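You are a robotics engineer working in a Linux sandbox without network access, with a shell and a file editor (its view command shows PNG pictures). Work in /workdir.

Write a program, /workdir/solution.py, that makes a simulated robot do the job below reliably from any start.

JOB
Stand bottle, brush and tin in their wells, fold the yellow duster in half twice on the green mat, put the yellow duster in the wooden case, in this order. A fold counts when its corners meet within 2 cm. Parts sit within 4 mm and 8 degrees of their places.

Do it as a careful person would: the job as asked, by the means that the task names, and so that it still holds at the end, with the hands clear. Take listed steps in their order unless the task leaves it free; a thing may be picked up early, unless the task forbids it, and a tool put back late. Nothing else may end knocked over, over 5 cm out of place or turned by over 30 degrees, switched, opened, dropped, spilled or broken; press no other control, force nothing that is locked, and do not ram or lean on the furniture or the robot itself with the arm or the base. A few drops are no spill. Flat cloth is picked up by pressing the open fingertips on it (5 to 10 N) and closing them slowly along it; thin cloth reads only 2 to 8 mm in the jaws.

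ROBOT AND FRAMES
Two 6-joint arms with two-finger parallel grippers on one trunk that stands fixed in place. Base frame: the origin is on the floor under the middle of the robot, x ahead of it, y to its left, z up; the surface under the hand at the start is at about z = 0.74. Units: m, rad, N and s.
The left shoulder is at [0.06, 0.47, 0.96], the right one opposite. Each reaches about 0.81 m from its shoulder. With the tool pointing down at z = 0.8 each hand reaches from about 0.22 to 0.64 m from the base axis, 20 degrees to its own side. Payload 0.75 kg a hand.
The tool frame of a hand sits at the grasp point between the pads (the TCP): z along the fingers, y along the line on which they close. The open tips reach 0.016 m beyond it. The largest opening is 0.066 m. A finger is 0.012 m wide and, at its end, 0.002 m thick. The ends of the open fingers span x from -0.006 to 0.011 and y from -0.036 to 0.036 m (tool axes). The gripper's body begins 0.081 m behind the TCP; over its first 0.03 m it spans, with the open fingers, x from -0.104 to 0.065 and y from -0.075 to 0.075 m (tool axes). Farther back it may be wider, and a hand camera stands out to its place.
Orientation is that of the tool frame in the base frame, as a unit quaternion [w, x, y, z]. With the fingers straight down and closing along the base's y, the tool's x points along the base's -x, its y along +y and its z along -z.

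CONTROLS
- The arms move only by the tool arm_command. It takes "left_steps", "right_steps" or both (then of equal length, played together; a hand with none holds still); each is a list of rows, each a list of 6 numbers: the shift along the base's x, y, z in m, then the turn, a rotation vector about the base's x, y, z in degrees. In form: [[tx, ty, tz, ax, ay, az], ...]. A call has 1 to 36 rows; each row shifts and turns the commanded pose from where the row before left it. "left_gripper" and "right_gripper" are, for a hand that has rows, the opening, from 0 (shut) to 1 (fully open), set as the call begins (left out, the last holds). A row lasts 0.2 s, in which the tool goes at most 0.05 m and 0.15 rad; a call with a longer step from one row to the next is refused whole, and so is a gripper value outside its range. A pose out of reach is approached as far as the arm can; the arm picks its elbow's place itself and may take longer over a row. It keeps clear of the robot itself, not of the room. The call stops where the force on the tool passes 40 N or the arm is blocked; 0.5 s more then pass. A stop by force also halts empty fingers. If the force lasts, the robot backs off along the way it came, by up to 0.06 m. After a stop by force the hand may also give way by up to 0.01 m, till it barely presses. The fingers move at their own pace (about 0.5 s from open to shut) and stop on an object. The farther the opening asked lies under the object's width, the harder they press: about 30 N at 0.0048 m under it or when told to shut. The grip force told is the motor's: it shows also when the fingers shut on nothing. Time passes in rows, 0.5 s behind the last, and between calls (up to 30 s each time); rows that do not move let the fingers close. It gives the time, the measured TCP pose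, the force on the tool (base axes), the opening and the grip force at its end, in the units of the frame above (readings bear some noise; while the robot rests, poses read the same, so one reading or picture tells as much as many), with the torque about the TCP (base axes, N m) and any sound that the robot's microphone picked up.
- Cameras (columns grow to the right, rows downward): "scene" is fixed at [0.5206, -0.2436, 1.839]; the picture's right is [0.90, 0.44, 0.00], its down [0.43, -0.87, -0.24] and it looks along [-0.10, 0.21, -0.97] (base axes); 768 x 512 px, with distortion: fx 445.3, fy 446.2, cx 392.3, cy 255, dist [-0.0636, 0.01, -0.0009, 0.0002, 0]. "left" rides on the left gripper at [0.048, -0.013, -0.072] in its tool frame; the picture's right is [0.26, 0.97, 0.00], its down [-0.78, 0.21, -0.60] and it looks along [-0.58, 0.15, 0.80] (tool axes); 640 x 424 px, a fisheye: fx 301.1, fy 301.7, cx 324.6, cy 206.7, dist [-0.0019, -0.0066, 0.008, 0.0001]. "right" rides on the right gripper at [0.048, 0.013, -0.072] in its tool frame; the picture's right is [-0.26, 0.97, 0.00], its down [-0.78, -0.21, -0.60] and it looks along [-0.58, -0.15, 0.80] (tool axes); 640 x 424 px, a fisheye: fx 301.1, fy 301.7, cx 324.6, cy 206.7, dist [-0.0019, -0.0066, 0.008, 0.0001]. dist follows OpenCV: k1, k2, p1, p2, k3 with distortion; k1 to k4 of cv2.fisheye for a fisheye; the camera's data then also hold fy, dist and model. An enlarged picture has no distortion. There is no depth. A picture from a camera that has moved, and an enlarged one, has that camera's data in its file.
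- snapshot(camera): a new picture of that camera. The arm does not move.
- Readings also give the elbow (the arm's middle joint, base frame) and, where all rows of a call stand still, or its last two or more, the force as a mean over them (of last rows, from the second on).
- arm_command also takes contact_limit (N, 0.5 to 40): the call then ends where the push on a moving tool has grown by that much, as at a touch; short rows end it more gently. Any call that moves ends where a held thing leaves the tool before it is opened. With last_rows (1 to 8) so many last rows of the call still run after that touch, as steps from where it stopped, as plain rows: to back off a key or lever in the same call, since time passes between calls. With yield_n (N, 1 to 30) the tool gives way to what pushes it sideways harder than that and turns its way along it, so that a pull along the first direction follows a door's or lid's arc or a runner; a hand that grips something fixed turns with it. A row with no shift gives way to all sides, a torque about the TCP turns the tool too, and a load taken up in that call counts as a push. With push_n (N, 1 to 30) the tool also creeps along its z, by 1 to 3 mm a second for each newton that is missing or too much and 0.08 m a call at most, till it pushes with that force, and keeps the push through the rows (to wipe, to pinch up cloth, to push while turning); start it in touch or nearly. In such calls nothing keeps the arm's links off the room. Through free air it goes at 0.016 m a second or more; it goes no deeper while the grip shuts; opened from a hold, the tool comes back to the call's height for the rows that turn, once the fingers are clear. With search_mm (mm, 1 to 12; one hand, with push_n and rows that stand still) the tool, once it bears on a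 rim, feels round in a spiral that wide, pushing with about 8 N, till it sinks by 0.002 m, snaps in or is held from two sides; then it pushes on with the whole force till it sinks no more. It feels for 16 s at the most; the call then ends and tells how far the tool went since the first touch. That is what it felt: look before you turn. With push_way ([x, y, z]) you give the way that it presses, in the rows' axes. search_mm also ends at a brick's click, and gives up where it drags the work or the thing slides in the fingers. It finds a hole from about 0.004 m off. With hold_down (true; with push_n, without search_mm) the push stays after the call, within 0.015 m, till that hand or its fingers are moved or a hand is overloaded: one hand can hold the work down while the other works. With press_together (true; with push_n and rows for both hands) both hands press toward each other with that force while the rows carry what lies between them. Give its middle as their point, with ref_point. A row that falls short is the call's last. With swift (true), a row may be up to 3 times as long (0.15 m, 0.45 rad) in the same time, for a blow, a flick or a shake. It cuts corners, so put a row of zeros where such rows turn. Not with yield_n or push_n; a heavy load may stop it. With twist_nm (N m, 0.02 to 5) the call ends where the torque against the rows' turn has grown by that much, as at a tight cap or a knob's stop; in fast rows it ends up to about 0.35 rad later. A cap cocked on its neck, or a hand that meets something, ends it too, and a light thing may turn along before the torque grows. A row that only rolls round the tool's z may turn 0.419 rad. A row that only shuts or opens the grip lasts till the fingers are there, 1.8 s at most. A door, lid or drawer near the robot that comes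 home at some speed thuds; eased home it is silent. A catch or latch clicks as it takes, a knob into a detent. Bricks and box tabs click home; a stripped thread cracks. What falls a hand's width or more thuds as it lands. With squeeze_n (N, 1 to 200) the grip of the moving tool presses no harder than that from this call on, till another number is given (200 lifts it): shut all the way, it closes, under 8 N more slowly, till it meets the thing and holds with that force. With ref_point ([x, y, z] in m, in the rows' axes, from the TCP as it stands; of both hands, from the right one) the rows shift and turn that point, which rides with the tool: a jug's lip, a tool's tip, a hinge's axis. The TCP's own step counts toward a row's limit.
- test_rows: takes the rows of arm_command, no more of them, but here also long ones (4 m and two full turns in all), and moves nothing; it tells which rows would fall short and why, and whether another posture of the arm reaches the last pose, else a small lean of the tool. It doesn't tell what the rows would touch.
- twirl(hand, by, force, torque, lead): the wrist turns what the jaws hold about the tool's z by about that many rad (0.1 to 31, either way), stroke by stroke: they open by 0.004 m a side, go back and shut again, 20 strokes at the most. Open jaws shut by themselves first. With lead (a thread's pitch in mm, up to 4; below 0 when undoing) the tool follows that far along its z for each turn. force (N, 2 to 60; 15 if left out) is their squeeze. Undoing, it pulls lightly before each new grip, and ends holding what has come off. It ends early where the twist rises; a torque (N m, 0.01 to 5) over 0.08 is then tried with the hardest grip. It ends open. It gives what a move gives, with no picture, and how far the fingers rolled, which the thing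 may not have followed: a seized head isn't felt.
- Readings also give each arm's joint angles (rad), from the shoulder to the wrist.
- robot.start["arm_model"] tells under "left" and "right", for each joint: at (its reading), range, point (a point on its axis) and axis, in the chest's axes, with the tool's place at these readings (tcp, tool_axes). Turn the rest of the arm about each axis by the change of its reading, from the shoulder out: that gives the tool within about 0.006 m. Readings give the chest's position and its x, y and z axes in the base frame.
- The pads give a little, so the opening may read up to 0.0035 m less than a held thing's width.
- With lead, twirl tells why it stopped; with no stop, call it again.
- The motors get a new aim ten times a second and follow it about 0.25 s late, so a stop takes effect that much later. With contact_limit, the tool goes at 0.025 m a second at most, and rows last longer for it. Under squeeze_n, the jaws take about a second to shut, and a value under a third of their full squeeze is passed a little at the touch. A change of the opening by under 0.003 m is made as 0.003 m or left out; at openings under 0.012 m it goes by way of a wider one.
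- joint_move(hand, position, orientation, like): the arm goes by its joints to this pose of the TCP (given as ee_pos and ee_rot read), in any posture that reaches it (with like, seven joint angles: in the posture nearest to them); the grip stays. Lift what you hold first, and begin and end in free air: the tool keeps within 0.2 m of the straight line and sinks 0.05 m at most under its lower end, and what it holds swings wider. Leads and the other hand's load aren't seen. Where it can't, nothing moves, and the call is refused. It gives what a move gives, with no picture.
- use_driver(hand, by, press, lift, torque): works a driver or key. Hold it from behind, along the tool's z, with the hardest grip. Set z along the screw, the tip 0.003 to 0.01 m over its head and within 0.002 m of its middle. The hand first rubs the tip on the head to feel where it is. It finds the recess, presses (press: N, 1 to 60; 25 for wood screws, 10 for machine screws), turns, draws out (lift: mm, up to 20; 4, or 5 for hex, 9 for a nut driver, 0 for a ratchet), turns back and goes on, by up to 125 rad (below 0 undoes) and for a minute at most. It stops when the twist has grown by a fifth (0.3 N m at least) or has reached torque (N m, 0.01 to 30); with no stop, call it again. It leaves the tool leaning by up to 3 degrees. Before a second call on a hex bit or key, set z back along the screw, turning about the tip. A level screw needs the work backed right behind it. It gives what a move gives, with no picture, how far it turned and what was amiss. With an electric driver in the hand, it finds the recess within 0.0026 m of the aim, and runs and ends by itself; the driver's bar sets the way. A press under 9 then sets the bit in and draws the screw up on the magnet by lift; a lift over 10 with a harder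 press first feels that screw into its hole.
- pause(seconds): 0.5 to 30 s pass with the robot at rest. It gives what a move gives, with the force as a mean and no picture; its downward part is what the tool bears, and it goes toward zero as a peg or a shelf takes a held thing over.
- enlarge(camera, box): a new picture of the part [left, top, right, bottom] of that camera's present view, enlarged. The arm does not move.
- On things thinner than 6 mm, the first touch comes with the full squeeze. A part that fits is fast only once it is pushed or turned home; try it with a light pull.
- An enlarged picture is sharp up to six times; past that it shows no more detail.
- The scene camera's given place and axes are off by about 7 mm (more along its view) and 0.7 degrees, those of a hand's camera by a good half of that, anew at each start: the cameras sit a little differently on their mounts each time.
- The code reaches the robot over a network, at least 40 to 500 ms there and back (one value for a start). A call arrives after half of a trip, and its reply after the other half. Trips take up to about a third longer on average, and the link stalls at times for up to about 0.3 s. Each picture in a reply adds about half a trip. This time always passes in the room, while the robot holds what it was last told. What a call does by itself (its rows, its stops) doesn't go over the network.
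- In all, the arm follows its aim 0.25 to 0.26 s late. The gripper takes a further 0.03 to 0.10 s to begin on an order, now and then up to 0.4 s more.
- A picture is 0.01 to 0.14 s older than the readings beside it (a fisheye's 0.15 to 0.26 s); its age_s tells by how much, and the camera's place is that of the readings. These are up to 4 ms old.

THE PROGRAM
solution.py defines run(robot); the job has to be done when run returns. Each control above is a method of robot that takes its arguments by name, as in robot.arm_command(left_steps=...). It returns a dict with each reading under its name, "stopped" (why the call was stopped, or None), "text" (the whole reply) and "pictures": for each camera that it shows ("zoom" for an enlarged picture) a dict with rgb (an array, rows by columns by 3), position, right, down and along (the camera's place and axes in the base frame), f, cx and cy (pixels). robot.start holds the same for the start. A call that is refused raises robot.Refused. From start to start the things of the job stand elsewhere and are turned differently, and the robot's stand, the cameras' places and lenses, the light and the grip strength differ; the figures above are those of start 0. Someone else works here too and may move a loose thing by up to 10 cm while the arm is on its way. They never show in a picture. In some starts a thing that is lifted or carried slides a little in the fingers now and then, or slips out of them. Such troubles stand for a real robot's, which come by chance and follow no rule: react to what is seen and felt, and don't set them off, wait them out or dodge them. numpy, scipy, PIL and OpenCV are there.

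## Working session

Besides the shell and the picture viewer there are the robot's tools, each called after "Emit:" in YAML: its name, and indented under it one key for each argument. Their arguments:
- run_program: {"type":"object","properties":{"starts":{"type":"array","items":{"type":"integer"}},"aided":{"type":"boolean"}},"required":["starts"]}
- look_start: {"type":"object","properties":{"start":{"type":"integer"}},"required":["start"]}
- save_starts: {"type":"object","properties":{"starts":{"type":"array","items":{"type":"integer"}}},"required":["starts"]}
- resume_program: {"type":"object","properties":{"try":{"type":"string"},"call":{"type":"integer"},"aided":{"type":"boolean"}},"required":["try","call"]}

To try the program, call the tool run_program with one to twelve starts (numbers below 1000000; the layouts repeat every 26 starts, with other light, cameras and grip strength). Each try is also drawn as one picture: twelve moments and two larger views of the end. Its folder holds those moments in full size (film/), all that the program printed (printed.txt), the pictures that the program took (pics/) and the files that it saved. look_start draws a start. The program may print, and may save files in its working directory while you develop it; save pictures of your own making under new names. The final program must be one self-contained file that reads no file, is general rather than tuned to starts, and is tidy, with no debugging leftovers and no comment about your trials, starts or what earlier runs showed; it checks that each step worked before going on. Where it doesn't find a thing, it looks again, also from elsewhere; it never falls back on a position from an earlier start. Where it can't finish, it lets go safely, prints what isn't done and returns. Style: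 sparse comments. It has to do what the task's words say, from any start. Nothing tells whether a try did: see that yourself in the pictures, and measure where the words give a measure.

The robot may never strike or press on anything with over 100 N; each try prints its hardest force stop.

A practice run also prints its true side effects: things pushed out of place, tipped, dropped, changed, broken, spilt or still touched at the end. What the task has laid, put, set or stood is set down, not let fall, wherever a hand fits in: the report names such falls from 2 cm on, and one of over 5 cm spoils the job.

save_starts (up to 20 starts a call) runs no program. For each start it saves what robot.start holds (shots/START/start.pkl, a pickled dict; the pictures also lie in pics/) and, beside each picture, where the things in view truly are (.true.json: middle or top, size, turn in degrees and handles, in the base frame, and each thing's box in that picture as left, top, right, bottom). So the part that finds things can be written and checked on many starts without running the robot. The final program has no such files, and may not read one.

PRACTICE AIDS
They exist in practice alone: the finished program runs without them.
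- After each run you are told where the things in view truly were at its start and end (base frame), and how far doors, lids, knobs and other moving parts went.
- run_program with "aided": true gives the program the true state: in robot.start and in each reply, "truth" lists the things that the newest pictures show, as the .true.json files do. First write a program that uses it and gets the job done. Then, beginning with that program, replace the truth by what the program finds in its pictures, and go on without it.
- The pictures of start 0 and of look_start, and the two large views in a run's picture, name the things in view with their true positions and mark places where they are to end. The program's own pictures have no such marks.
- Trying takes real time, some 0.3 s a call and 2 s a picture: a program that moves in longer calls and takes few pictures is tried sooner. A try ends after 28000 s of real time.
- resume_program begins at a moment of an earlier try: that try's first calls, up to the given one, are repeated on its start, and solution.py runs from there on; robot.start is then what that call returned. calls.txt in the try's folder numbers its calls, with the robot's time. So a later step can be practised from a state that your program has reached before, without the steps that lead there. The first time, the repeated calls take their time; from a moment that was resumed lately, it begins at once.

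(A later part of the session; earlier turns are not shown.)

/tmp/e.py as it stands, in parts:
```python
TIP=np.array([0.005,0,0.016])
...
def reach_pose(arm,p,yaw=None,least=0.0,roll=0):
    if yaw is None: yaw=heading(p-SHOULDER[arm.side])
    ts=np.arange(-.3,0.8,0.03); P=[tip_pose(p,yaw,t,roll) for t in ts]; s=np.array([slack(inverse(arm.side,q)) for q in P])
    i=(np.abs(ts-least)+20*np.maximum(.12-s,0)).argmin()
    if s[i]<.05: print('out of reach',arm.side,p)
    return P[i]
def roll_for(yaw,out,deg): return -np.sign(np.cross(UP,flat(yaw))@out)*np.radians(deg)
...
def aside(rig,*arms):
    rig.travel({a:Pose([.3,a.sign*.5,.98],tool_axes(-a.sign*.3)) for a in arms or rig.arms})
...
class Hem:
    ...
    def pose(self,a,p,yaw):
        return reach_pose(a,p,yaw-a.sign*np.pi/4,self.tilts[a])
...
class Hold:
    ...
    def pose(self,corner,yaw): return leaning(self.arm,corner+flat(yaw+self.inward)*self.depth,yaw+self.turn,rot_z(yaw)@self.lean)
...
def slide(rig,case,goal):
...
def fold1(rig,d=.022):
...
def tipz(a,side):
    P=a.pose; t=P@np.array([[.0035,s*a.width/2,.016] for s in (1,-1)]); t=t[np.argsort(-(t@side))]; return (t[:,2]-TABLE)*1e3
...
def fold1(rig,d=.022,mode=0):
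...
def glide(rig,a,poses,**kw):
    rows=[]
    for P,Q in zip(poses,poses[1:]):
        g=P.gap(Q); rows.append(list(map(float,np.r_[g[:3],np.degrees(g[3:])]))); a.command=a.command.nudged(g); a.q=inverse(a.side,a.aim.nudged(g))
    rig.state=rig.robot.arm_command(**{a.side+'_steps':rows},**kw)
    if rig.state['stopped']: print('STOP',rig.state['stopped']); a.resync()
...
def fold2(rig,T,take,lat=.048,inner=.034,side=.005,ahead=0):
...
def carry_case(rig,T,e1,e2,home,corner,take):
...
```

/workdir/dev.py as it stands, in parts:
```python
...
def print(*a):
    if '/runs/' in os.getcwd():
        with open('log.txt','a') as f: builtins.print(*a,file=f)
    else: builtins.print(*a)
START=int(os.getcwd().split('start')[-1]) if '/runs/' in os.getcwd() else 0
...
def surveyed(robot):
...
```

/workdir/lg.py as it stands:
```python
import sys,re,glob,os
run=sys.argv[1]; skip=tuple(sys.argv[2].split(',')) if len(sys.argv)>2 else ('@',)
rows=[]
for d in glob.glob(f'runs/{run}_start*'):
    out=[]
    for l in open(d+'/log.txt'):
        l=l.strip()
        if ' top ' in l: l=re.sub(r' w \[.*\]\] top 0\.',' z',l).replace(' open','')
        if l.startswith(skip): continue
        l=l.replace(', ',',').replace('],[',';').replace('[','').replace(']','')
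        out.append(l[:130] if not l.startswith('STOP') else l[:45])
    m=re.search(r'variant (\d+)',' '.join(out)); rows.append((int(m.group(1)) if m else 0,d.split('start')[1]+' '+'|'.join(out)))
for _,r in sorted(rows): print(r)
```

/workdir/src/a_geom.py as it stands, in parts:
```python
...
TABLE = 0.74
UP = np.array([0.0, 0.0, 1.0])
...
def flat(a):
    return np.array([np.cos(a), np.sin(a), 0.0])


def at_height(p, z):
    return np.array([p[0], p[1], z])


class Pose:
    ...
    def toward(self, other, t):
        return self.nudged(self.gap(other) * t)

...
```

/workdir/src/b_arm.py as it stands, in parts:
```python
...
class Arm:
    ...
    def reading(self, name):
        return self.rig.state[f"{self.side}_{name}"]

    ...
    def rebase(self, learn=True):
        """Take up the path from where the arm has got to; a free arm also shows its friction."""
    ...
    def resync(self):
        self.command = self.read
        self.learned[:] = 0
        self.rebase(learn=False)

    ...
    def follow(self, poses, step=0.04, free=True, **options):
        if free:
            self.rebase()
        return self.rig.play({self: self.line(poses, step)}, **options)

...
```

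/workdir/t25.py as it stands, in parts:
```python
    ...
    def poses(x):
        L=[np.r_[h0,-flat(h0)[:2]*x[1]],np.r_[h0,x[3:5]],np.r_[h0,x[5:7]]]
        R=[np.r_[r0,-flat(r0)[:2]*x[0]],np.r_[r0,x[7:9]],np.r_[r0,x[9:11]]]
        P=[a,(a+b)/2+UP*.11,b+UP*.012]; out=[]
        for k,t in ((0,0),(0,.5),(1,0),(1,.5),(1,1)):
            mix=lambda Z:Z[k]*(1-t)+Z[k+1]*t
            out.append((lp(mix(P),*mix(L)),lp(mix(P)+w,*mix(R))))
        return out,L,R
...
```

View /workdir/v/a.png

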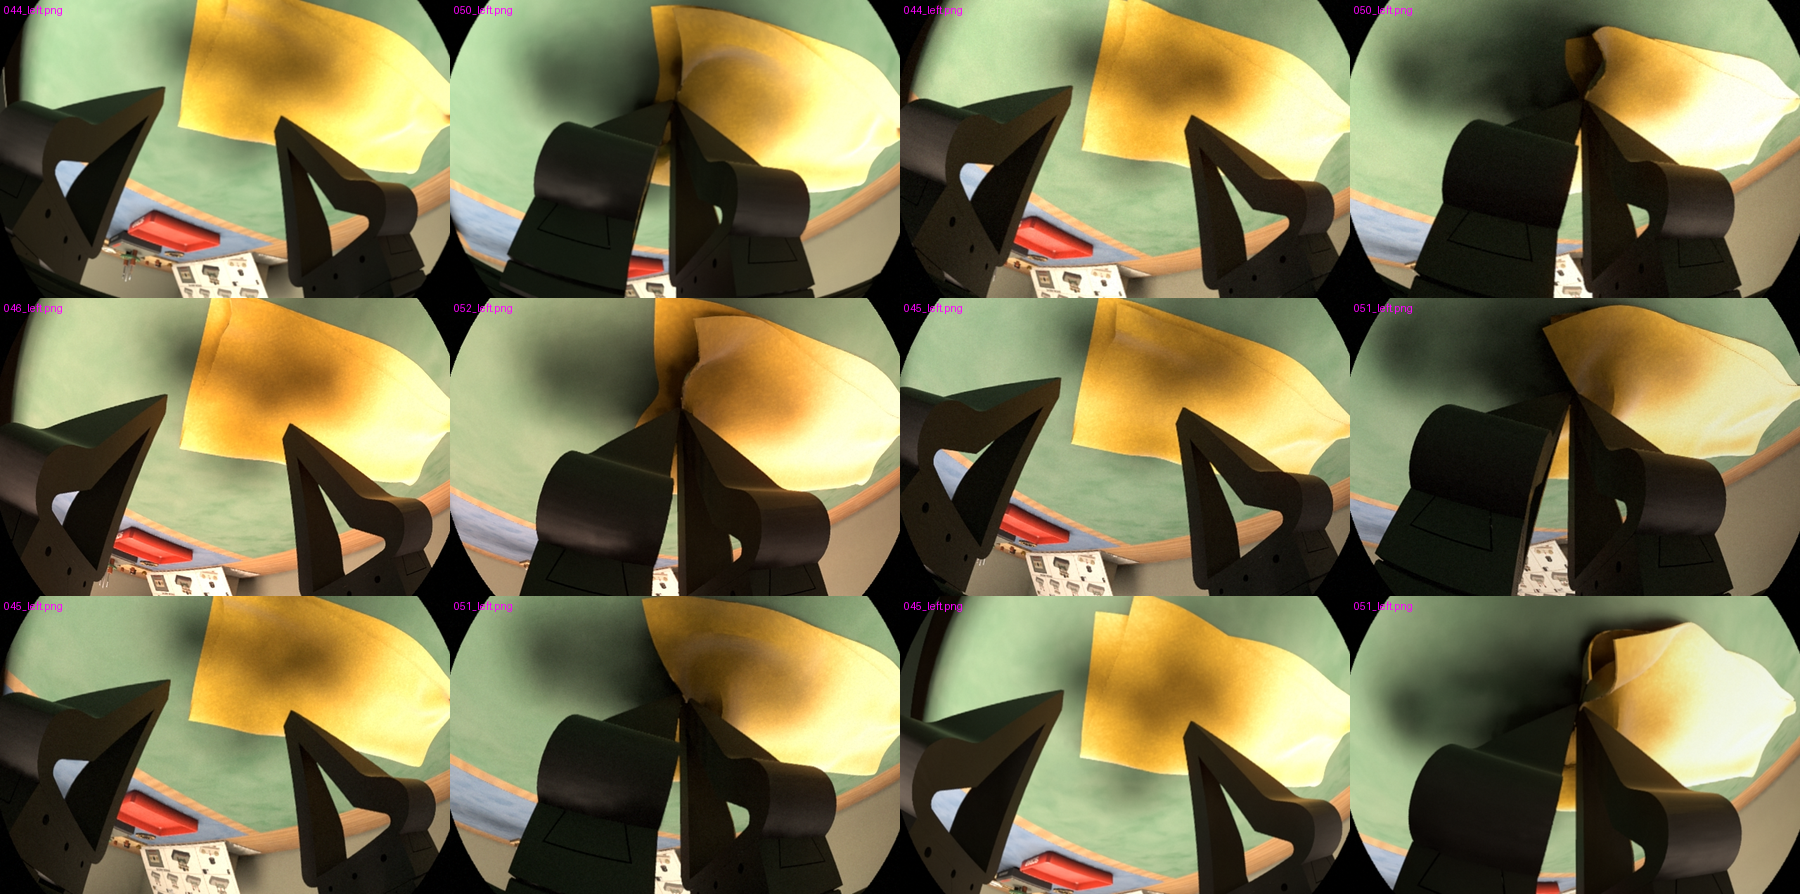

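```bash
cd /workdir && cat >> cl7.py <<'E'
def close_on(rig,a,poses,depth,op):
    P=poses[0]; a.rebase(); a.follow([P+UP*.035,P+UP*.014],.03,grips={a:op}); a.follow([P+UP*.012,P+UP*.004],.004); a.rebase()
    f0=a.reading('force')[2]; S=a.pose; glide(rig,a,[S.toward(P-UP*depth,t) for t in (0,.33,.67,1,1,1)]); z=tipz(a,poses[-1].R[:,1]); f1=a.reading('force')[2]
    kw={a.side+'_gripper':0}
    glide(rig,a,poses+poses[-1:]*3,squeeze_n=30,**kw)
    if a.width>.012: print('stall',a.width); glide(rig,a,poses[-1:]*4,squeeze_n=200,**kw)
    print('take',z.round(1),tipz(a,X).mean().round(1),'F',f0,f1,a.reading('force')[2],a.width); a.resync()
def edge_take(rig,a,E,inward,h,outer,inner,depth,roll,roll2,shift):
    op=outer+inner; p=E+inward*(inner-op/2)
    at=lambda t:reach_pose(a,p+inward*shift*op/2*t,h,0,roll_for(h,-inward,roll+(roll2-roll)*t))+UP*np.sin(np.radians(roll))*op/2*(1-t)
    close_on(rig,a,[at(t) for t in np.linspace(0,1,5)],depth,op)
    print(((a.pose@TIP-E)@inward*1e3).round()); return at_height(a.pose@TIP,TABLE)
def corner_take(rig,a,K,h,depth,more,f):
    P=reach_pose(a,K+flat(h)*depth,h,0)
    close_on(rig,a,[P+flat(h)*more*t for t in np.linspace(0,1,5)],f,.066)
    print(((a.pose@TIP-K)@flat(h)*1e3).round()); return at_height(a.pose@TIP,TABLE)
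E
cat > e22.py <<'E'
def run(robot):
    rig,case=surveyed(robot); L,R=rig.arms
    V=[2,8,10,3,13,22,28,34,36,29,39,48].index(START)
    take=([.008,.016][V//6],)+[(2,2),(5,5),(4,12)][V%3]+([.2,.8][V//3%2],); corner=V%2
    t2=[[(.012,8,8,.8),(.012,6,18,.7)],[(0,.01),(.012,.01)]][corner][V//2%2]; print('variant',V,take,corner,t2)
    home=np.array([.46,.33,TABLE]); slide(rig,case,home); aside(rig)
    T,v,s,y,o=fold1(rig,.022,0,.003)
    s,v=fold2(rig,T,take)
    carry_case(rig,T,-s,v,home,corner,t2)
E
cat cl2.py cl3.py cl4.py cl5.py cl6.py cl7.py e22.py > /tmp/e.py && ./mk.sh /tmp/e.py
```

```text
(no output)
```

Emit:
run_program:
  starts: [2,8,10,3,13,22,28,34,36,29,39,48]
  aided: true

```text
start 2: the program ran to its end; ended at 115 s after 66 calls; force stops 0; side effects: none; picture: runs/030_start2/film.png
truly, at the start (base frame, m): fluid bottle middle [0.62, 0.411, 0.782], turned -1.0 degrees; record brush middle [0.516, 0.405, 0.759], turned -2.0 degrees; putty tin middle [0.314, 0.382, 0.757], turned -145.0 degrees; yellow duster middle [0.555, -0.097, 0.74], its own corners [[0.384, 0.004, 0.741], [0.474, -0.271, 0.741], [0.717, -0.196, 0.741], [0.627, 0.078, 0.743]], 100% lying open; green mat top [0.435, 0.07, 0.74], turned 90.0 degrees; wooden case top [0.496, 0.21, 0.745], turned -90.0 degrees
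truly, at the end (base frame, m): fluid bottle middle [0.62, 0.411, 0.782], turned -1.0 degrees; record brush middle [0.493, 0.451, 0.759], turned 0.0 degrees; putty tin middle [0.308, 0.385, 0.757], turned -136.0 degrees; yellow duster middle [0.429, 0.316, 0.758], its own corners [[0.353, 0.343, 0.746], [0.412, 0.413, 0.746], [0.341, 0.36, 0.746], [0.387, 0.294, 0.75]], 26% lying open; green mat top [0.435, 0.07, 0.74], turned 90.0 degrees; wooden case top [0.428, 0.331, 0.745], turned -90.0 degrees; switch spacer middle [0.475, -0.568, 0.807], turned -90.0 degrees; switch spacer middle [0.475, -0.568, 0.783], turned -90.0 degrees; green wafer middle [0.475, -0.6, 0.795], turned -90.0 degrees; switch spacer middle [0.475, -0.632, 0.807], turned -90.0 degrees; selector base middle [0.475, -0.6, 0.8], turned -90.0 degrees; scrap tray middle [0.49, -0.4, 0.752], turned -90.0 degrees; wooden case middle [0.457, 0.331, 0.755], turned -90.0 degrees; new wafer middle [0.45, -0.795, 0.765], turned -90.0 degrees; burnt wafer middle [0.61, -0.61, 0.743], turned -98.0 degrees; scale plate middle [0.545, -0.795, 0.764], turned -90.0 degrees

start 8: the program ran to its end; ended at 86 s after 49 calls; force stops 0; side effects: none; picture: runs/030_start8/film.png
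truly, at the start (base frame, m): fluid bottle middle [0.702, 0.256, 0.782], turned 22.0 degrees; record brush middle [0.578, 0.409, 0.759], turned -168.0 degrees; putty tin middle [0.467, 0.426, 0.757], turned 88.0 degrees; yellow duster middle [0.501, -0.119, 0.74], its own corners [[0.337, -0.006, 0.741], [0.408, -0.287, 0.741], [0.655, -0.23, 0.741], [0.584, 0.051, 0.743]], 100% lying open; green mat top [0.435, 0.07, 0.74], turned 90.0 degrees; wooden case top [0.496, 0.21, 0.745], turned -90.0 degrees; wooden case middle [0.525, 0.21, 0.755], turned -90.0 degrees
truly, at the end (base frame, m): fluid bottle middle [0.702, 0.256, 0.782], turned 22.0 degrees; record brush middle [0.566, 0.44, 0.759], turned 179.0 degrees; putty tin middle [0.464, 0.447, 0.757], turned 74.0 degrees; yellow duster middle [0.454, 0.039, 0.747], its own corners [[0.476, 0.131, 0.741], [0.518, 0.072, 0.743], [0.352, 0.095, 0.741], [0.49, 0.13, 0.741]], 35% lying open; green mat top [0.435, 0.07, 0.74], turned 90.0 degrees; wooden case top [0.432, 0.323, 0.745], turned -91.0 degrees; green wafer middle [0.475, -0.6, 0.795], turned -90.0 degrees; selector base middle [0.475, -0.6, 0.8], turned -90.0 degrees; scrap tray middle [0.49, -0.4, 0.752], turned -90.0 degrees; wooden case middle [0.461, 0.322, 0.755], turned -91.0 degrees; new wafer middle [0.45, -0.795, 0.765], turned -90.0 degrees; scale plate middle [0.545, -0.795, 0.764], turned -90.0 degrees

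start 10: the program ran to its end; ended at 92 s after 49 calls; force stops 0; side effects: none; picture: runs/030_start10/film.png
truly, at the start (base frame, m): fluid bottle middle [0.644, 0.43, 0.782], turned 54.0 degrees; record brush middle [0.479, 0.422, 0.759], turned 15.0 degrees; putty tin middle [0.575, 0.385, 0.757], turned -39.0 degrees; yellow duster middle [0.55, -0.104, 0.74], its own corners [[0.44, 0.063, 0.741], [0.401, -0.224, 0.741], [0.651, -0.264, 0.741], [0.691, 0.022, 0.743]], 100% lying open; green mat top [0.435, 0.07, 0.74], turned 90.0 degrees; wooden case top [0.496, 0.21, 0.745], turned -90.0 degrees; wooden case middle [0.525, 0.21, 0.755], turned -90.0 degrees
truly, at the end (base frame, m): fluid bottle middle [0.644, 0.43, 0.782], turned 54.0 degrees; record brush middle [0.475, 0.439, 0.759], turned -1.0 degrees; putty tin middle [0.564, 0.442, 0.757], turned -90.0 degrees; yellow duster middle [0.414, -0.018, 0.742], its own corners [[0.481, 0.123, 0.744], [0.272, -0.065, 0.741], [0.275, -0.08, 0.741], [0.477, 0.124, 0.741]], 53% lying open; green mat top [0.435, 0.07, 0.74], turned 90.0 degrees; wooden case top [0.43, 0.32, 0.745], turned -91.0 degrees; switch spacer middle [0.475, -0.568, 0.807], turned -90.0 degrees; switch spacer middle [0.475, -0.568, 0.783], turned -90.0 degrees; green wafer middle [0.475, -0.6, 0.795], turned -90.0 degrees; switch spacer middle [0.475, -0.632, 0.807], turned -90.0 degrees; selector base middle [0.475, -0.6, 0.8], turned -90.0 degrees; scrap tray middle [0.49, -0.4, 0.752], turned -90.0 degrees; wooden case middle [0.459, 0.319, 0.755], turned -91.0 degrees; new wafer middle [0.45, -0.795, 0.765], turned -90.0 degrees; burnt wafer middle [0.61, -0.61, 0.743], turned -98.0 degrees;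 scale plate middle [0.545, -0.795, 0.764], turned -90.0 degrees

start 3: the program ran to its end; ended at 131 s after 66 calls; force stops 0; side effects: none; picture: runs/030_start3/film.png
truly, at the start (base frame, m): fluid bottle middle [0.598, 0.371, 0.782], turned 158.0 degrees; record brush middle [0.685, 0.352, 0.759], turned 141.0 degrees; putty tin middle [0.308, 0.308, 0.757], turned 151.0 degrees; yellow duster middle [0.498, -0.175, 0.74], its own corners [[0.372, -0.02, 0.741], [0.362, -0.309, 0.741], [0.615, -0.323, 0.741], [0.625, -0.035, 0.743]], 100% lying open; green mat top [0.435, 0.02, 0.74], turned 90.0 degrees; wooden case top [0.496, 0.16, 0.745], turned -90.0 degrees
truly, at the end (base frame, m): fluid bottle middle [0.584, 0.462, 0.782], turned 68.0 degrees; record brush middle [0.685, 0.352, 0.759], turned 141.0 degrees; putty tin middle [0.292, 0.314, 0.757], turned 167.0 degrees; yellow duster middle [0.43, 0.338, 0.762], its own corners [[0.379, 0.389, 0.756], [0.395, 0.394, 0.75], [0.359, 0.4, 0.756], [0.399, 0.4, 0.747]], 23% lying open; green mat top [0.435, 0.02, 0.74], turned 90.0 degrees; wooden case top [0.406, 0.368, 0.745], turned -81.0 degrees; switch spacer middle [0.475, -0.618, 0.807], turned -90.0 degrees; switch spacer middle [0.475, -0.618, 0.783], turned -90.0 degrees; green wafer middle [0.475, -0.65, 0.795], turned -90.0 degrees; switch spacer middle [0.475, -0.682, 0.807], turned -90.0 degrees; scrap tray middle [0.49, -0.45, 0.752], turned -90.0 degrees; wooden case middle [0.435, 0.373, 0.755], turned -81.0 degrees; selector base middle [0.475, -0.65, 0.8], turned -90.0 degrees; burnt wafer middle [0.61, -0.66, 0.743], turned -98.0 degrees; new wafer middle [0.45, -0.845, 0.765], turned -90.0 degrees

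start 13: the program ran to its end; ended at 111 s after 49 calls; force stops 0; side effects: none; picture: runs/030_start13/film.png
truly, at the start (base frame, m): fluid bottle middle [0.661, 0.303, 0.782], turned -94.0 degrees; record brush middle [0.467, 0.367, 0.759], turned -27.0 degrees; putty tin middle [0.346, 0.286, 0.757], turned -169.0 degrees; yellow duster middle [0.499, -0.167, 0.74], its own corners [[0.367, -0.018, 0.741], [0.369, -0.307, 0.741], [0.622, -0.31, 0.741], [0.62, -0.021, 0.743]], 100% lying open; green mat top [0.435, 0.02, 0.74], turned 90.0 degrees; wooden case top [0.496, 0.16, 0.745], turned -90.0 degrees; wooden case middle [0.525, 0.16, 0.755], turned -90.0 degrees
truly, at the end (base frame, m): fluid bottle middle [0.661, 0.303, 0.782], turned -94.0 degrees; record brush middle [0.436, 0.475, 0.759], turned -21.0 degrees; putty tin middle [0.308, 0.301, 0.757], turned -121.0 degrees; yellow duster middle [0.44, 0.035, 0.745], its own corners [[0.45, 0.127, 0.744], [0.488, 0.119, 0.754], [0.336, 0.079, 0.741], [0.491, 0.125, 0.741]], 34% lying open; green mat top [0.435, 0.02, 0.74], turned 90.0 degrees; wooden case top [0.429, 0.324, 0.745], turned -90.0 degrees; switch spacer middle [0.475, -0.618, 0.807], turned -90.0 degrees; switch spacer middle [0.475, -0.618, 0.783], turned -90.0 degrees; green wafer middle [0.475, -0.65, 0.795], turned -90.0 degrees; switch spacer middle [0.475, -0.682, 0.807], turned -90.0 degrees; scrap tray middle [0.49, -0.45, 0.752], turned -90.0 degrees; selector base middle [0.475, -0.65, 0.8], turned -90.0 degrees; wooden case middle [0.458, 0.324, 0.755], turned -90.0 degrees; burnt wafer middle [0.61, -0.66, 0.743], turned -98.0 degrees; new wafer middle [0.45, -0.845, 0.765], turned -90.0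 degrees

start 22: the program ran to its end; ended at 90 s after 49 calls; force stops 0; side effects: none; picture: runs/030_start22/film.png
truly, at the start (base frame, m): fluid bottle middle [0.701, 0.239, 0.782], turned -169.0 degrees; record brush middle [0.372, 0.361, 0.759], turned 133.0 degrees; putty tin middle [0.455, 0.34, 0.757], turned 44.0 degrees; yellow duster middle [0.549, -0.145, 0.74], its own corners [[0.435, 0.018, 0.741], [0.403, -0.27, 0.741], [0.655, -0.303, 0.741], [0.686, -0.015, 0.743]], 100% lying open; green mat top [0.435, 0.02, 0.74], turned 90.0 degrees; wooden case top [0.496, 0.16, 0.745], turned -90.0 degrees; wooden case middle [0.525, 0.16, 0.755], turned -90.0 degrees
truly, at the end (base frame, m): fluid bottle middle [0.701, 0.239, 0.782], turned -169.0 degrees; record brush middle [0.329, 0.465, 0.759], turned 147.0 degrees; putty tin middle [0.419, 0.474, 0.757], turned 24.0 degrees; yellow duster middle [0.481, 0.034, 0.746], its own corners [[0.51, 0.125, 0.744], [0.525, 0.114, 0.749], [0.389, 0.099, 0.741], [0.511, 0.12, 0.741]], 35% lying open; green mat top [0.435, 0.02, 0.74], turned 90.0 degrees; wooden case top [0.433, 0.324, 0.745], turned -91.0 degrees; green wafer middle [0.475, -0.65, 0.795], turned -90.0 degrees; switch spacer middle [0.475, -0.682, 0.807], turned -90.0 degrees; scrap tray middle [0.49, -0.45, 0.752], turned -90.0 degrees; selector base middle [0.475, -0.65, 0.8], turned -90.0 degrees; wooden case middle [0.462, 0.324, 0.755], turned -91.0 degrees; new wafer middle [0.45, -0.845, 0.765], turned -90.0 degrees

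start 28: the program ran to its end; ended at 113 s after 67 calls; force stops 1, the hardest at 40 N; side effects: none; picture: runs/030_start28/film.png
truly, at the start (base frame, m): fluid bottle middle [0.62, 0.411, 0.782], turned -1.0 degrees; record brush middle [0.516, 0.405, 0.759], turned -2.0 degrees; putty tin middle [0.314, 0.382, 0.757], turned -145.0 degrees; yellow duster middle [0.555, -0.097, 0.74], its own corners [[0.384, 0.004, 0.741], [0.474, -0.27, 0.741], [0.717, -0.196, 0.741], [0.627, 0.078, 0.743]], 100% lying open; green mat top [0.435, 0.07, 0.74], turned 90.0 degrees; wooden case top [0.496, 0.21, 0.745], turned -90.0 degrees; wooden case middle [0.525, 0.21, 0.755], turned -90.0 degrees
truly, at the end (base frame, m): fluid bottle middle [0.62, 0.411, 0.782], turned -1.0 degrees; record brush middle [0.493, 0.453, 0.759], turned -1.0 degrees; putty tin middle [0.305, 0.386, 0.757], turned -133.0 degrees; yellow duster middle [0.433, 0.267, 0.753], its own corners [[0.441, 0.149, 0.741], [0.381, 0.407, 0.746], [0.358, 0.386, 0.748], [0.41, 0.117, 0.741]], 49% lying open; green mat top [0.435, 0.07, 0.74], turned 90.0 degrees; wooden case top [0.425, 0.334, 0.745], turned -91.0 degrees; switch spacer middle [0.475, -0.568, 0.807], turned -90.0 degrees; switch spacer middle [0.475, -0.568, 0.783], turned -90.0 degrees; green wafer middle [0.475, -0.6, 0.795], turned -90.0 degrees; switch spacer middle [0.475, -0.632, 0.807], turned -90.0 degrees; selector base middle [0.475, -0.6, 0.8], turned -90.0 degrees; scrap tray middle [0.49, -0.4, 0.752], turned -90.0 degrees; wooden case middle [0.454, 0.334, 0.755], turned -91.0 degrees; new wafer middle [0.45, -0.795, 0.765], turned -90.0 degrees; burnt wafer middle [0.61, -0.61, 0.743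], turned -98.0 degrees; scale plate middle [0.545, -0.795, 0.764], turned -90.0 degrees

start 34: the program ran to its end; ended at 86 s after 50 calls; force stops 1, the hardest at 40 N; side effects: none; picture: runs/030_start34/film.png
truly, at the start (base frame, m): fluid bottle middle [0.702, 0.256, 0.782], turned 22.0 degrees; record brush middle [0.578, 0.409, 0.759], turned -168.0 degrees; putty tin middle [0.467, 0.426, 0.757], turned 88.0 degrees; yellow duster middle [0.501, -0.119, 0.74], its own corners [[0.337, -0.006, 0.741], [0.408, -0.287, 0.741], [0.655, -0.23, 0.741], [0.584, 0.051, 0.743]], 100% lying open; green mat top [0.435, 0.07, 0.74], turned 90.0 degrees; wooden case top [0.496, 0.21, 0.745], turned -90.0 degrees; wooden case middle [0.525, 0.21, 0.755], turned -90.0 degrees
truly, at the end (base frame, m): fluid bottle middle [0.702, 0.256, 0.782], turned 22.0 degrees; record brush middle [0.565, 0.441, 0.759], turned 179.0 degrees; putty tin middle [0.462, 0.448, 0.757], turned 73.0 degrees; yellow duster middle [0.493, 0.02, 0.748], its own corners [[0.516, 0.113, 0.758], [0.468, 0.025, 0.743], [0.511, 0.106, 0.749], [0.505, 0.122, 0.741]], 29% lying open; green mat top [0.435, 0.07, 0.74], turned 90.0 degrees; wooden case top [0.435, 0.324, 0.745], turned -91.0 degrees; selector base middle [0.475, -0.6, 0.8], turned -90.0 degrees; scrap tray middle [0.49, -0.4, 0.752], turned -90.0 degrees; wooden case middle [0.464, 0.323, 0.755], turned -91.0 degrees; new wafer middle [0.45, -0.795, 0.765], turned -90.0 degrees; scale plate middle [0.545, -0.795, 0.764], turned -90.0 degrees

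start 36: the program ran to its end; ended at 101 s after 49 calls; force stops 0; side effects: none; picture: runs/030_start36/film.png
truly, at the start (base frame, m): fluid bottle middle [0.644, 0.43, 0.782], turned 54.0 degrees; record brush middle [0.479, 0.422, 0.759], turned 15.0 degrees; putty tin middle [0.575, 0.385, 0.757], turned -39.0 degrees; yellow duster middle [0.55, -0.104, 0.74], its own corners [[0.44, 0.063, 0.741], [0.401, -0.224, 0.741], [0.651, -0.264, 0.741], [0.691, 0.022, 0.743]], 100% lying open; green mat top [0.435, 0.07, 0.74], turned 90.0 degrees; wooden case top [0.496, 0.21, 0.745], turned -90.0 degrees; wooden case middle [0.525, 0.21, 0.755], turned -90.0 degrees
truly, at the end (base frame, m): fluid bottle middle [0.644, 0.43, 0.782], turned 54.0 degrees; record brush middle [0.475, 0.439, 0.759], turned -1.0 degrees; putty tin middle [0.565, 0.443, 0.757], turned -89.0 degrees; yellow duster middle [0.439, 0.031, 0.748], its own corners [[0.436, 0.119, 0.741], [0.511, 0.115, 0.77], [0.392, 0.017, 0.754], [0.475, 0.117, 0.741]], 31% lying open; green mat top [0.435, 0.07, 0.74], turned 90.0 degrees; wooden case top [0.428, 0.32, 0.745], turned -91.0 degrees; selector base middle [0.475, -0.6, 0.8], turned -90.0 degrees; scrap tray middle [0.49, -0.4, 0.752], turned -90.0 degrees; wooden case middle [0.457, 0.319, 0.755], turned -91.0 degrees; new wafer middle [0.45, -0.795, 0.765], turned -90.0 degrees; burnt wafer middle [0.61, -0.61, 0.743], turned -98.0 degrees; scale plate middle [0.545, -0.795, 0.764], turned -90.0 degrees

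start 29: the program ran to its end; ended at 124 s after 66 calls; force stops 0; side effects: none; picture: runs/030_start29/film.png
truly, at the start (base frame, m): fluid bottle middle [0.598, 0.371, 0.782], turned 158.0 degrees; record brush middle [0.685, 0.352, 0.759], turned 141.0 degrees; putty tin middle [0.308, 0.308, 0.757], turned 151.0 degrees; yellow duster middle [0.498, -0.175, 0.74], its own corners [[0.372, -0.02, 0.741], [0.362, -0.309, 0.741], [0.615, -0.323, 0.741], [0.625, -0.035, 0.743]], 100% lying open; green mat top [0.435, 0.02, 0.74], turned 90.0 degrees; wooden case top [0.496, 0.16, 0.745], turned -90.0 degrees
truly, at the end (base frame, m): fluid bottle middle [0.585, 0.444, 0.782], turned 94.0 degrees; record brush middle [0.685, 0.352, 0.759], turned 141.0 degrees; putty tin middle [0.303, 0.31, 0.757], turned 155.0 degrees; yellow duster middle [0.441, 0.326, 0.762], its own corners [[0.391, 0.393, 0.748], [0.363, 0.404, 0.767], [0.363, 0.399, 0.761], [0.461, 0.339, 0.745]], 23% lying open; green mat top [0.435, 0.02, 0.74], turned 90.0 degrees; wooden case top [0.424, 0.325, 0.745], turned -90.0 degrees; switch spacer middle [0.475, -0.618, 0.807], turned -90.0 degrees; switch spacer middle [0.475, -0.618, 0.783], turned -90.0 degrees; green wafer middle [0.475, -0.65, 0.795], turned -90.0 degrees; switch spacer middle [0.475, -0.682, 0.807], turned -90.0 degrees; scrap tray middle [0.49, -0.45, 0.752], turned -90.0 degrees; selector base middle [0.475, -0.65, 0.8], turned -90.0 degrees; wooden case middle [0.453, 0.325, 0.755], turned -90.0 degrees; burnt wafer middle [0.61, -0.66, 0.743], turned -98.0 degrees; new wafer middle [0.45, -0.845, 0.765], turned -90.0 degrees

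start 39: the program ran to its end; ended at 90 s after 49 calls; force stops 0; side effects: none; picture: runs/030_start39/film.png
truly, at the start (base frame, m): fluid bottle middle [0.661, 0.303, 0.782], turned -94.0 degrees; record brush middle [0.467, 0.367, 0.759], turned -27.0 degrees; putty tin middle [0.346, 0.286, 0.757], turned -169.0 degrees; yellow duster middle [0.499, -0.167, 0.74], its own corners [[0.367, -0.018, 0.741], [0.369, -0.307, 0.741], [0.622, -0.31, 0.741], [0.62, -0.021, 0.743]], 100% lying open; green mat top [0.435, 0.02, 0.74], turned 90.0 degrees; wooden case top [0.496, 0.16, 0.745], turned -90.0 degrees; wooden case middle [0.525, 0.16, 0.755], turned -90.0 degrees
truly, at the end (base frame, m): fluid bottle middle [0.661, 0.303, 0.782], turned -94.0 degrees; record brush middle [0.436, 0.472, 0.759], turned -24.0 degrees; putty tin middle [0.308, 0.303, 0.757], turned -112.0 degrees; yellow duster middle [0.449, 0.036, 0.745], its own corners [[0.465, 0.128, 0.741], [0.505, 0.122, 0.756], [0.354, 0.091, 0.741], [0.485, 0.123, 0.741]], 34% lying open; green mat top [0.435, 0.02, 0.74], turned 90.0 degrees; wooden case top [0.429, 0.324, 0.745], turned -90.0 degrees; switch spacer middle [0.475, -0.618, 0.807], turned -90.0 degrees; switch spacer middle [0.475, -0.618, 0.783], turned -90.0 degrees; green wafer middle [0.475, -0.65, 0.795], turned -90.0 degrees; switch spacer middle [0.475, -0.682, 0.807], turned -90.0 degrees; scrap tray middle [0.49, -0.45, 0.752], turned -90.0 degrees; selector base middle [0.475, -0.65, 0.8], turned -90.0 degrees; wooden case middle [0.458, 0.324, 0.755], turned -90.0 degrees; burnt wafer middle [0.61, -0.66, 0.743], turned -98.0 degrees; new wafer middle [0.45, -0.845, 0.765], turned -90.0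 degrees

start 48: the program ran to its end; ended at 91 s after 49 calls; force stops 0; side effects: none; picture: runs/030_start48/film.png
truly, at the start (base frame, m): fluid bottle middle [0.701, 0.239, 0.782], turned -169.0 degrees; record brush middle [0.372, 0.361, 0.759], turned 133.0 degrees; putty tin middle [0.455, 0.34, 0.757], turned 44.0 degrees; yellow duster middle [0.549, -0.145, 0.74], its own corners [[0.435, 0.018, 0.741], [0.403, -0.27, 0.741], [0.655, -0.303, 0.741], [0.686, -0.015, 0.743]], 100% lying open; green mat top [0.435, 0.02, 0.74], turned 90.0 degrees; wooden case top [0.496, 0.16, 0.745], turned -90.0 degrees; wooden case middle [0.525, 0.16, 0.755], turned -90.0 degrees
truly, at the end (base frame, m): fluid bottle middle [0.701, 0.239, 0.782], turned -169.0 degrees; record brush middle [0.329, 0.466, 0.759], turned 140.0 degrees; putty tin middle [0.432, 0.472, 0.757], turned -13.0 degrees; yellow duster middle [0.45, 0.029, 0.745], its own corners [[0.479, 0.128, 0.741], [0.485, 0.092, 0.778], [0.353, 0.085, 0.741], [0.479, 0.119, 0.741]], 35% lying open; green mat top [0.435, 0.02, 0.74], turned 90.0 degrees; wooden case top [0.431, 0.323, 0.745], turned -91.0 degrees; switch spacer middle [0.475, -0.618, 0.783], turned -90.0 degrees; green wafer middle [0.475, -0.65, 0.795], turned -90.0 degrees; scrap tray middle [0.49, -0.45, 0.752], turned -90.0 degrees; switch spacer middle [0.475, -0.682, 0.807], turned -90.0 degrees; selector base middle [0.475, -0.65, 0.8], turned -90.0 degrees; wooden case middle [0.46, 0.322, 0.755], turned -91.0 degrees; new wafer middle [0.45, -0.845, 0.765], turned -90.0 degrees
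```

```bash
cd /workdir && python3 lg.py 030 "w ,FOLD1,z ,FOLD2,JOGG,tip,held"
```

```text
2 variant 0 (0.008,2,2,0.2) 0 (0.012,8,8,0.8)|e1 10,-2,4;11,8,1|take 4.2 2.8 4.1 F 4.7 15.0 11.2 0.0017|14.0|e2 -10,8,0;14,-38,0;-24,10,6|Dmoved -9.  1.  0.|take 1.7 8.9 4.0 F 4.4 17.8 16.2 0.0025|18.0|z4 4,35,16,1|CASE z801 0.26 AD 60 BC 89 max 122|e3 49,34,-4;119,-25,-4;66,46,-4
8 variant 1 (0.008,5,5,0.2) 1 (0,0.01)|e1 8,0,1;2,11,2|take 4.1 0.6 1.7 F 2.4 13.2 9.3 0.0013|7.0|e2 -10,10,0;-18,-62,2;-126,67,0|Dmoved -5. -2.  0.
10 variant 2 (0.008,4,12,0.2) 0 (0.012,6,18,0.7)|e1 13,6,3;-6,17,0|take 6.1 3.4 4.9 F 5.1 14.8 11.3 0.0|10.0|e2 2,-3,3;-279,-4,0;-287,-17,0|Dmoved -2.  1.  0.
3 variant 3 (0.008,2,2,0.8) 1 (0.012,0.01)|e1 17,6,9;9,40,7|take  0.4 -1.1 0.3 F 1.8 12.7 14.2 0.002|18.0|e2 -9,2,0;15,-29,4;9,6,4|Dmoved -9.  1.  0.|take 1.6 1.  1.3 F 2.6 11.9 11.3 0.004|35.0|z4 52,47,63,52|CASE z789 0.23 AD 25 BC 37 max 41|e3 -11,20,9;-6,4,3;0,40,9
13 variant 4 (0.008,5,5,0.8) 0 (0.012,8,8,0.8)|e1 11,3,12;-4,17,2|take 5.9 2.1 3.4 F 4.0 15.2 10.2 0.0011|17.0|e2 -30,28,3;-6,-3,13;-148,66,0|Dmoved -7. -8.  0.
22 variant 5 (0.008,4,12,0.8) 1 (0,0.01)|e1 8,1,5;4,14,2|take 7.8 5.2 6.8 F 10.6 19.7 14.0 0.0012|22.0|e2 3,4,3;6,-14,8;-105,65,0|Dmoved -5.  0.  0.
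28 variant 6 (0.016,2,2,0.2) 0 (0.012,6,18,0.7)|stall 0.0018,0.0443|e1 2,-1,2;9,6,4|take 4.2 2.7 4.2 F 2.8 21.2 14.6 0.0021|11.0|e2 -18,18,0;12,-8,1;-16,6,3|Dmoved -10.  -1.   0.|take 1.  6.6 3.1 F 3.4 15.3 10.0 0.0022|28.0|z4 2,33,40,1|CASE z776 0.49 AD 45 BC 31 max 291|e3 32,-31,0;290,29,5;269,52,7
34 variant 7 (0.016,5,5,0.2) 1 (0.012,0.01)|unseen right|stall 0.0022,0.0128|e1 22,-4,24;2,26,4|take 3.5 0.  1.2 F 2.3 16.1 13.8 0.0016|7.0|e2 3,-14,17;-90,-51,2;-6,-16,8|Dmoved -11.   1.   0.
36 variant 8 (0.016,4,12,0.2) 0 (0.012,8,8,0.8)|e1 5,-7,1;-2,7,1|take 4.1 1.4 3.4 F 2.9 21.3 13.9 0.0016|6.0|e2 -28,27,0;26,-25,29;-128,-20,13|Dmoved -13.  -3.   0.
29 variant 9 (0.016,2,2,0.8) 1 (0,0.01)|e1 8,-1,7;10,9,3|take 1.8 0.5 1.7 F 2.6 15.2 12.6 0.002|18.0|e2 -7,6,0;20,-3,17;1,7,12|Dmoved -11.  -0.   0.|take -0.1 -0.2 0.0 F 3.9 17.2 16.2 0.0033|27.0|z4 44,55,62,1|CASE z804 0.23 AD 88 BC 8 max 120|e3 54,70,3;65,98,22;60,98,16
39 variant 10 (0.016,5,5,0.8) 0 (0.012,6,18,0.7)|e1 11,6,3;-1,13,3|take 5.8 2.4 3.8 F 4.0 21.7 11.7 0.0013|13.0|e2 -12,17,0;14,-14,15;-119,64,0|Dmoved -7. -5.  0.
48 variant 11 (0.016,4,12,0.8) 1 (0.012,0.01)|e1 16,3,1;-4,11,2|take 5.4 2.7 4.8 F 2.7 21.4 13.3 0.0014|16.0|e2 6,7,0;-13,-24,37;-118,56,0|Dmoved -6.  1.  0.
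```

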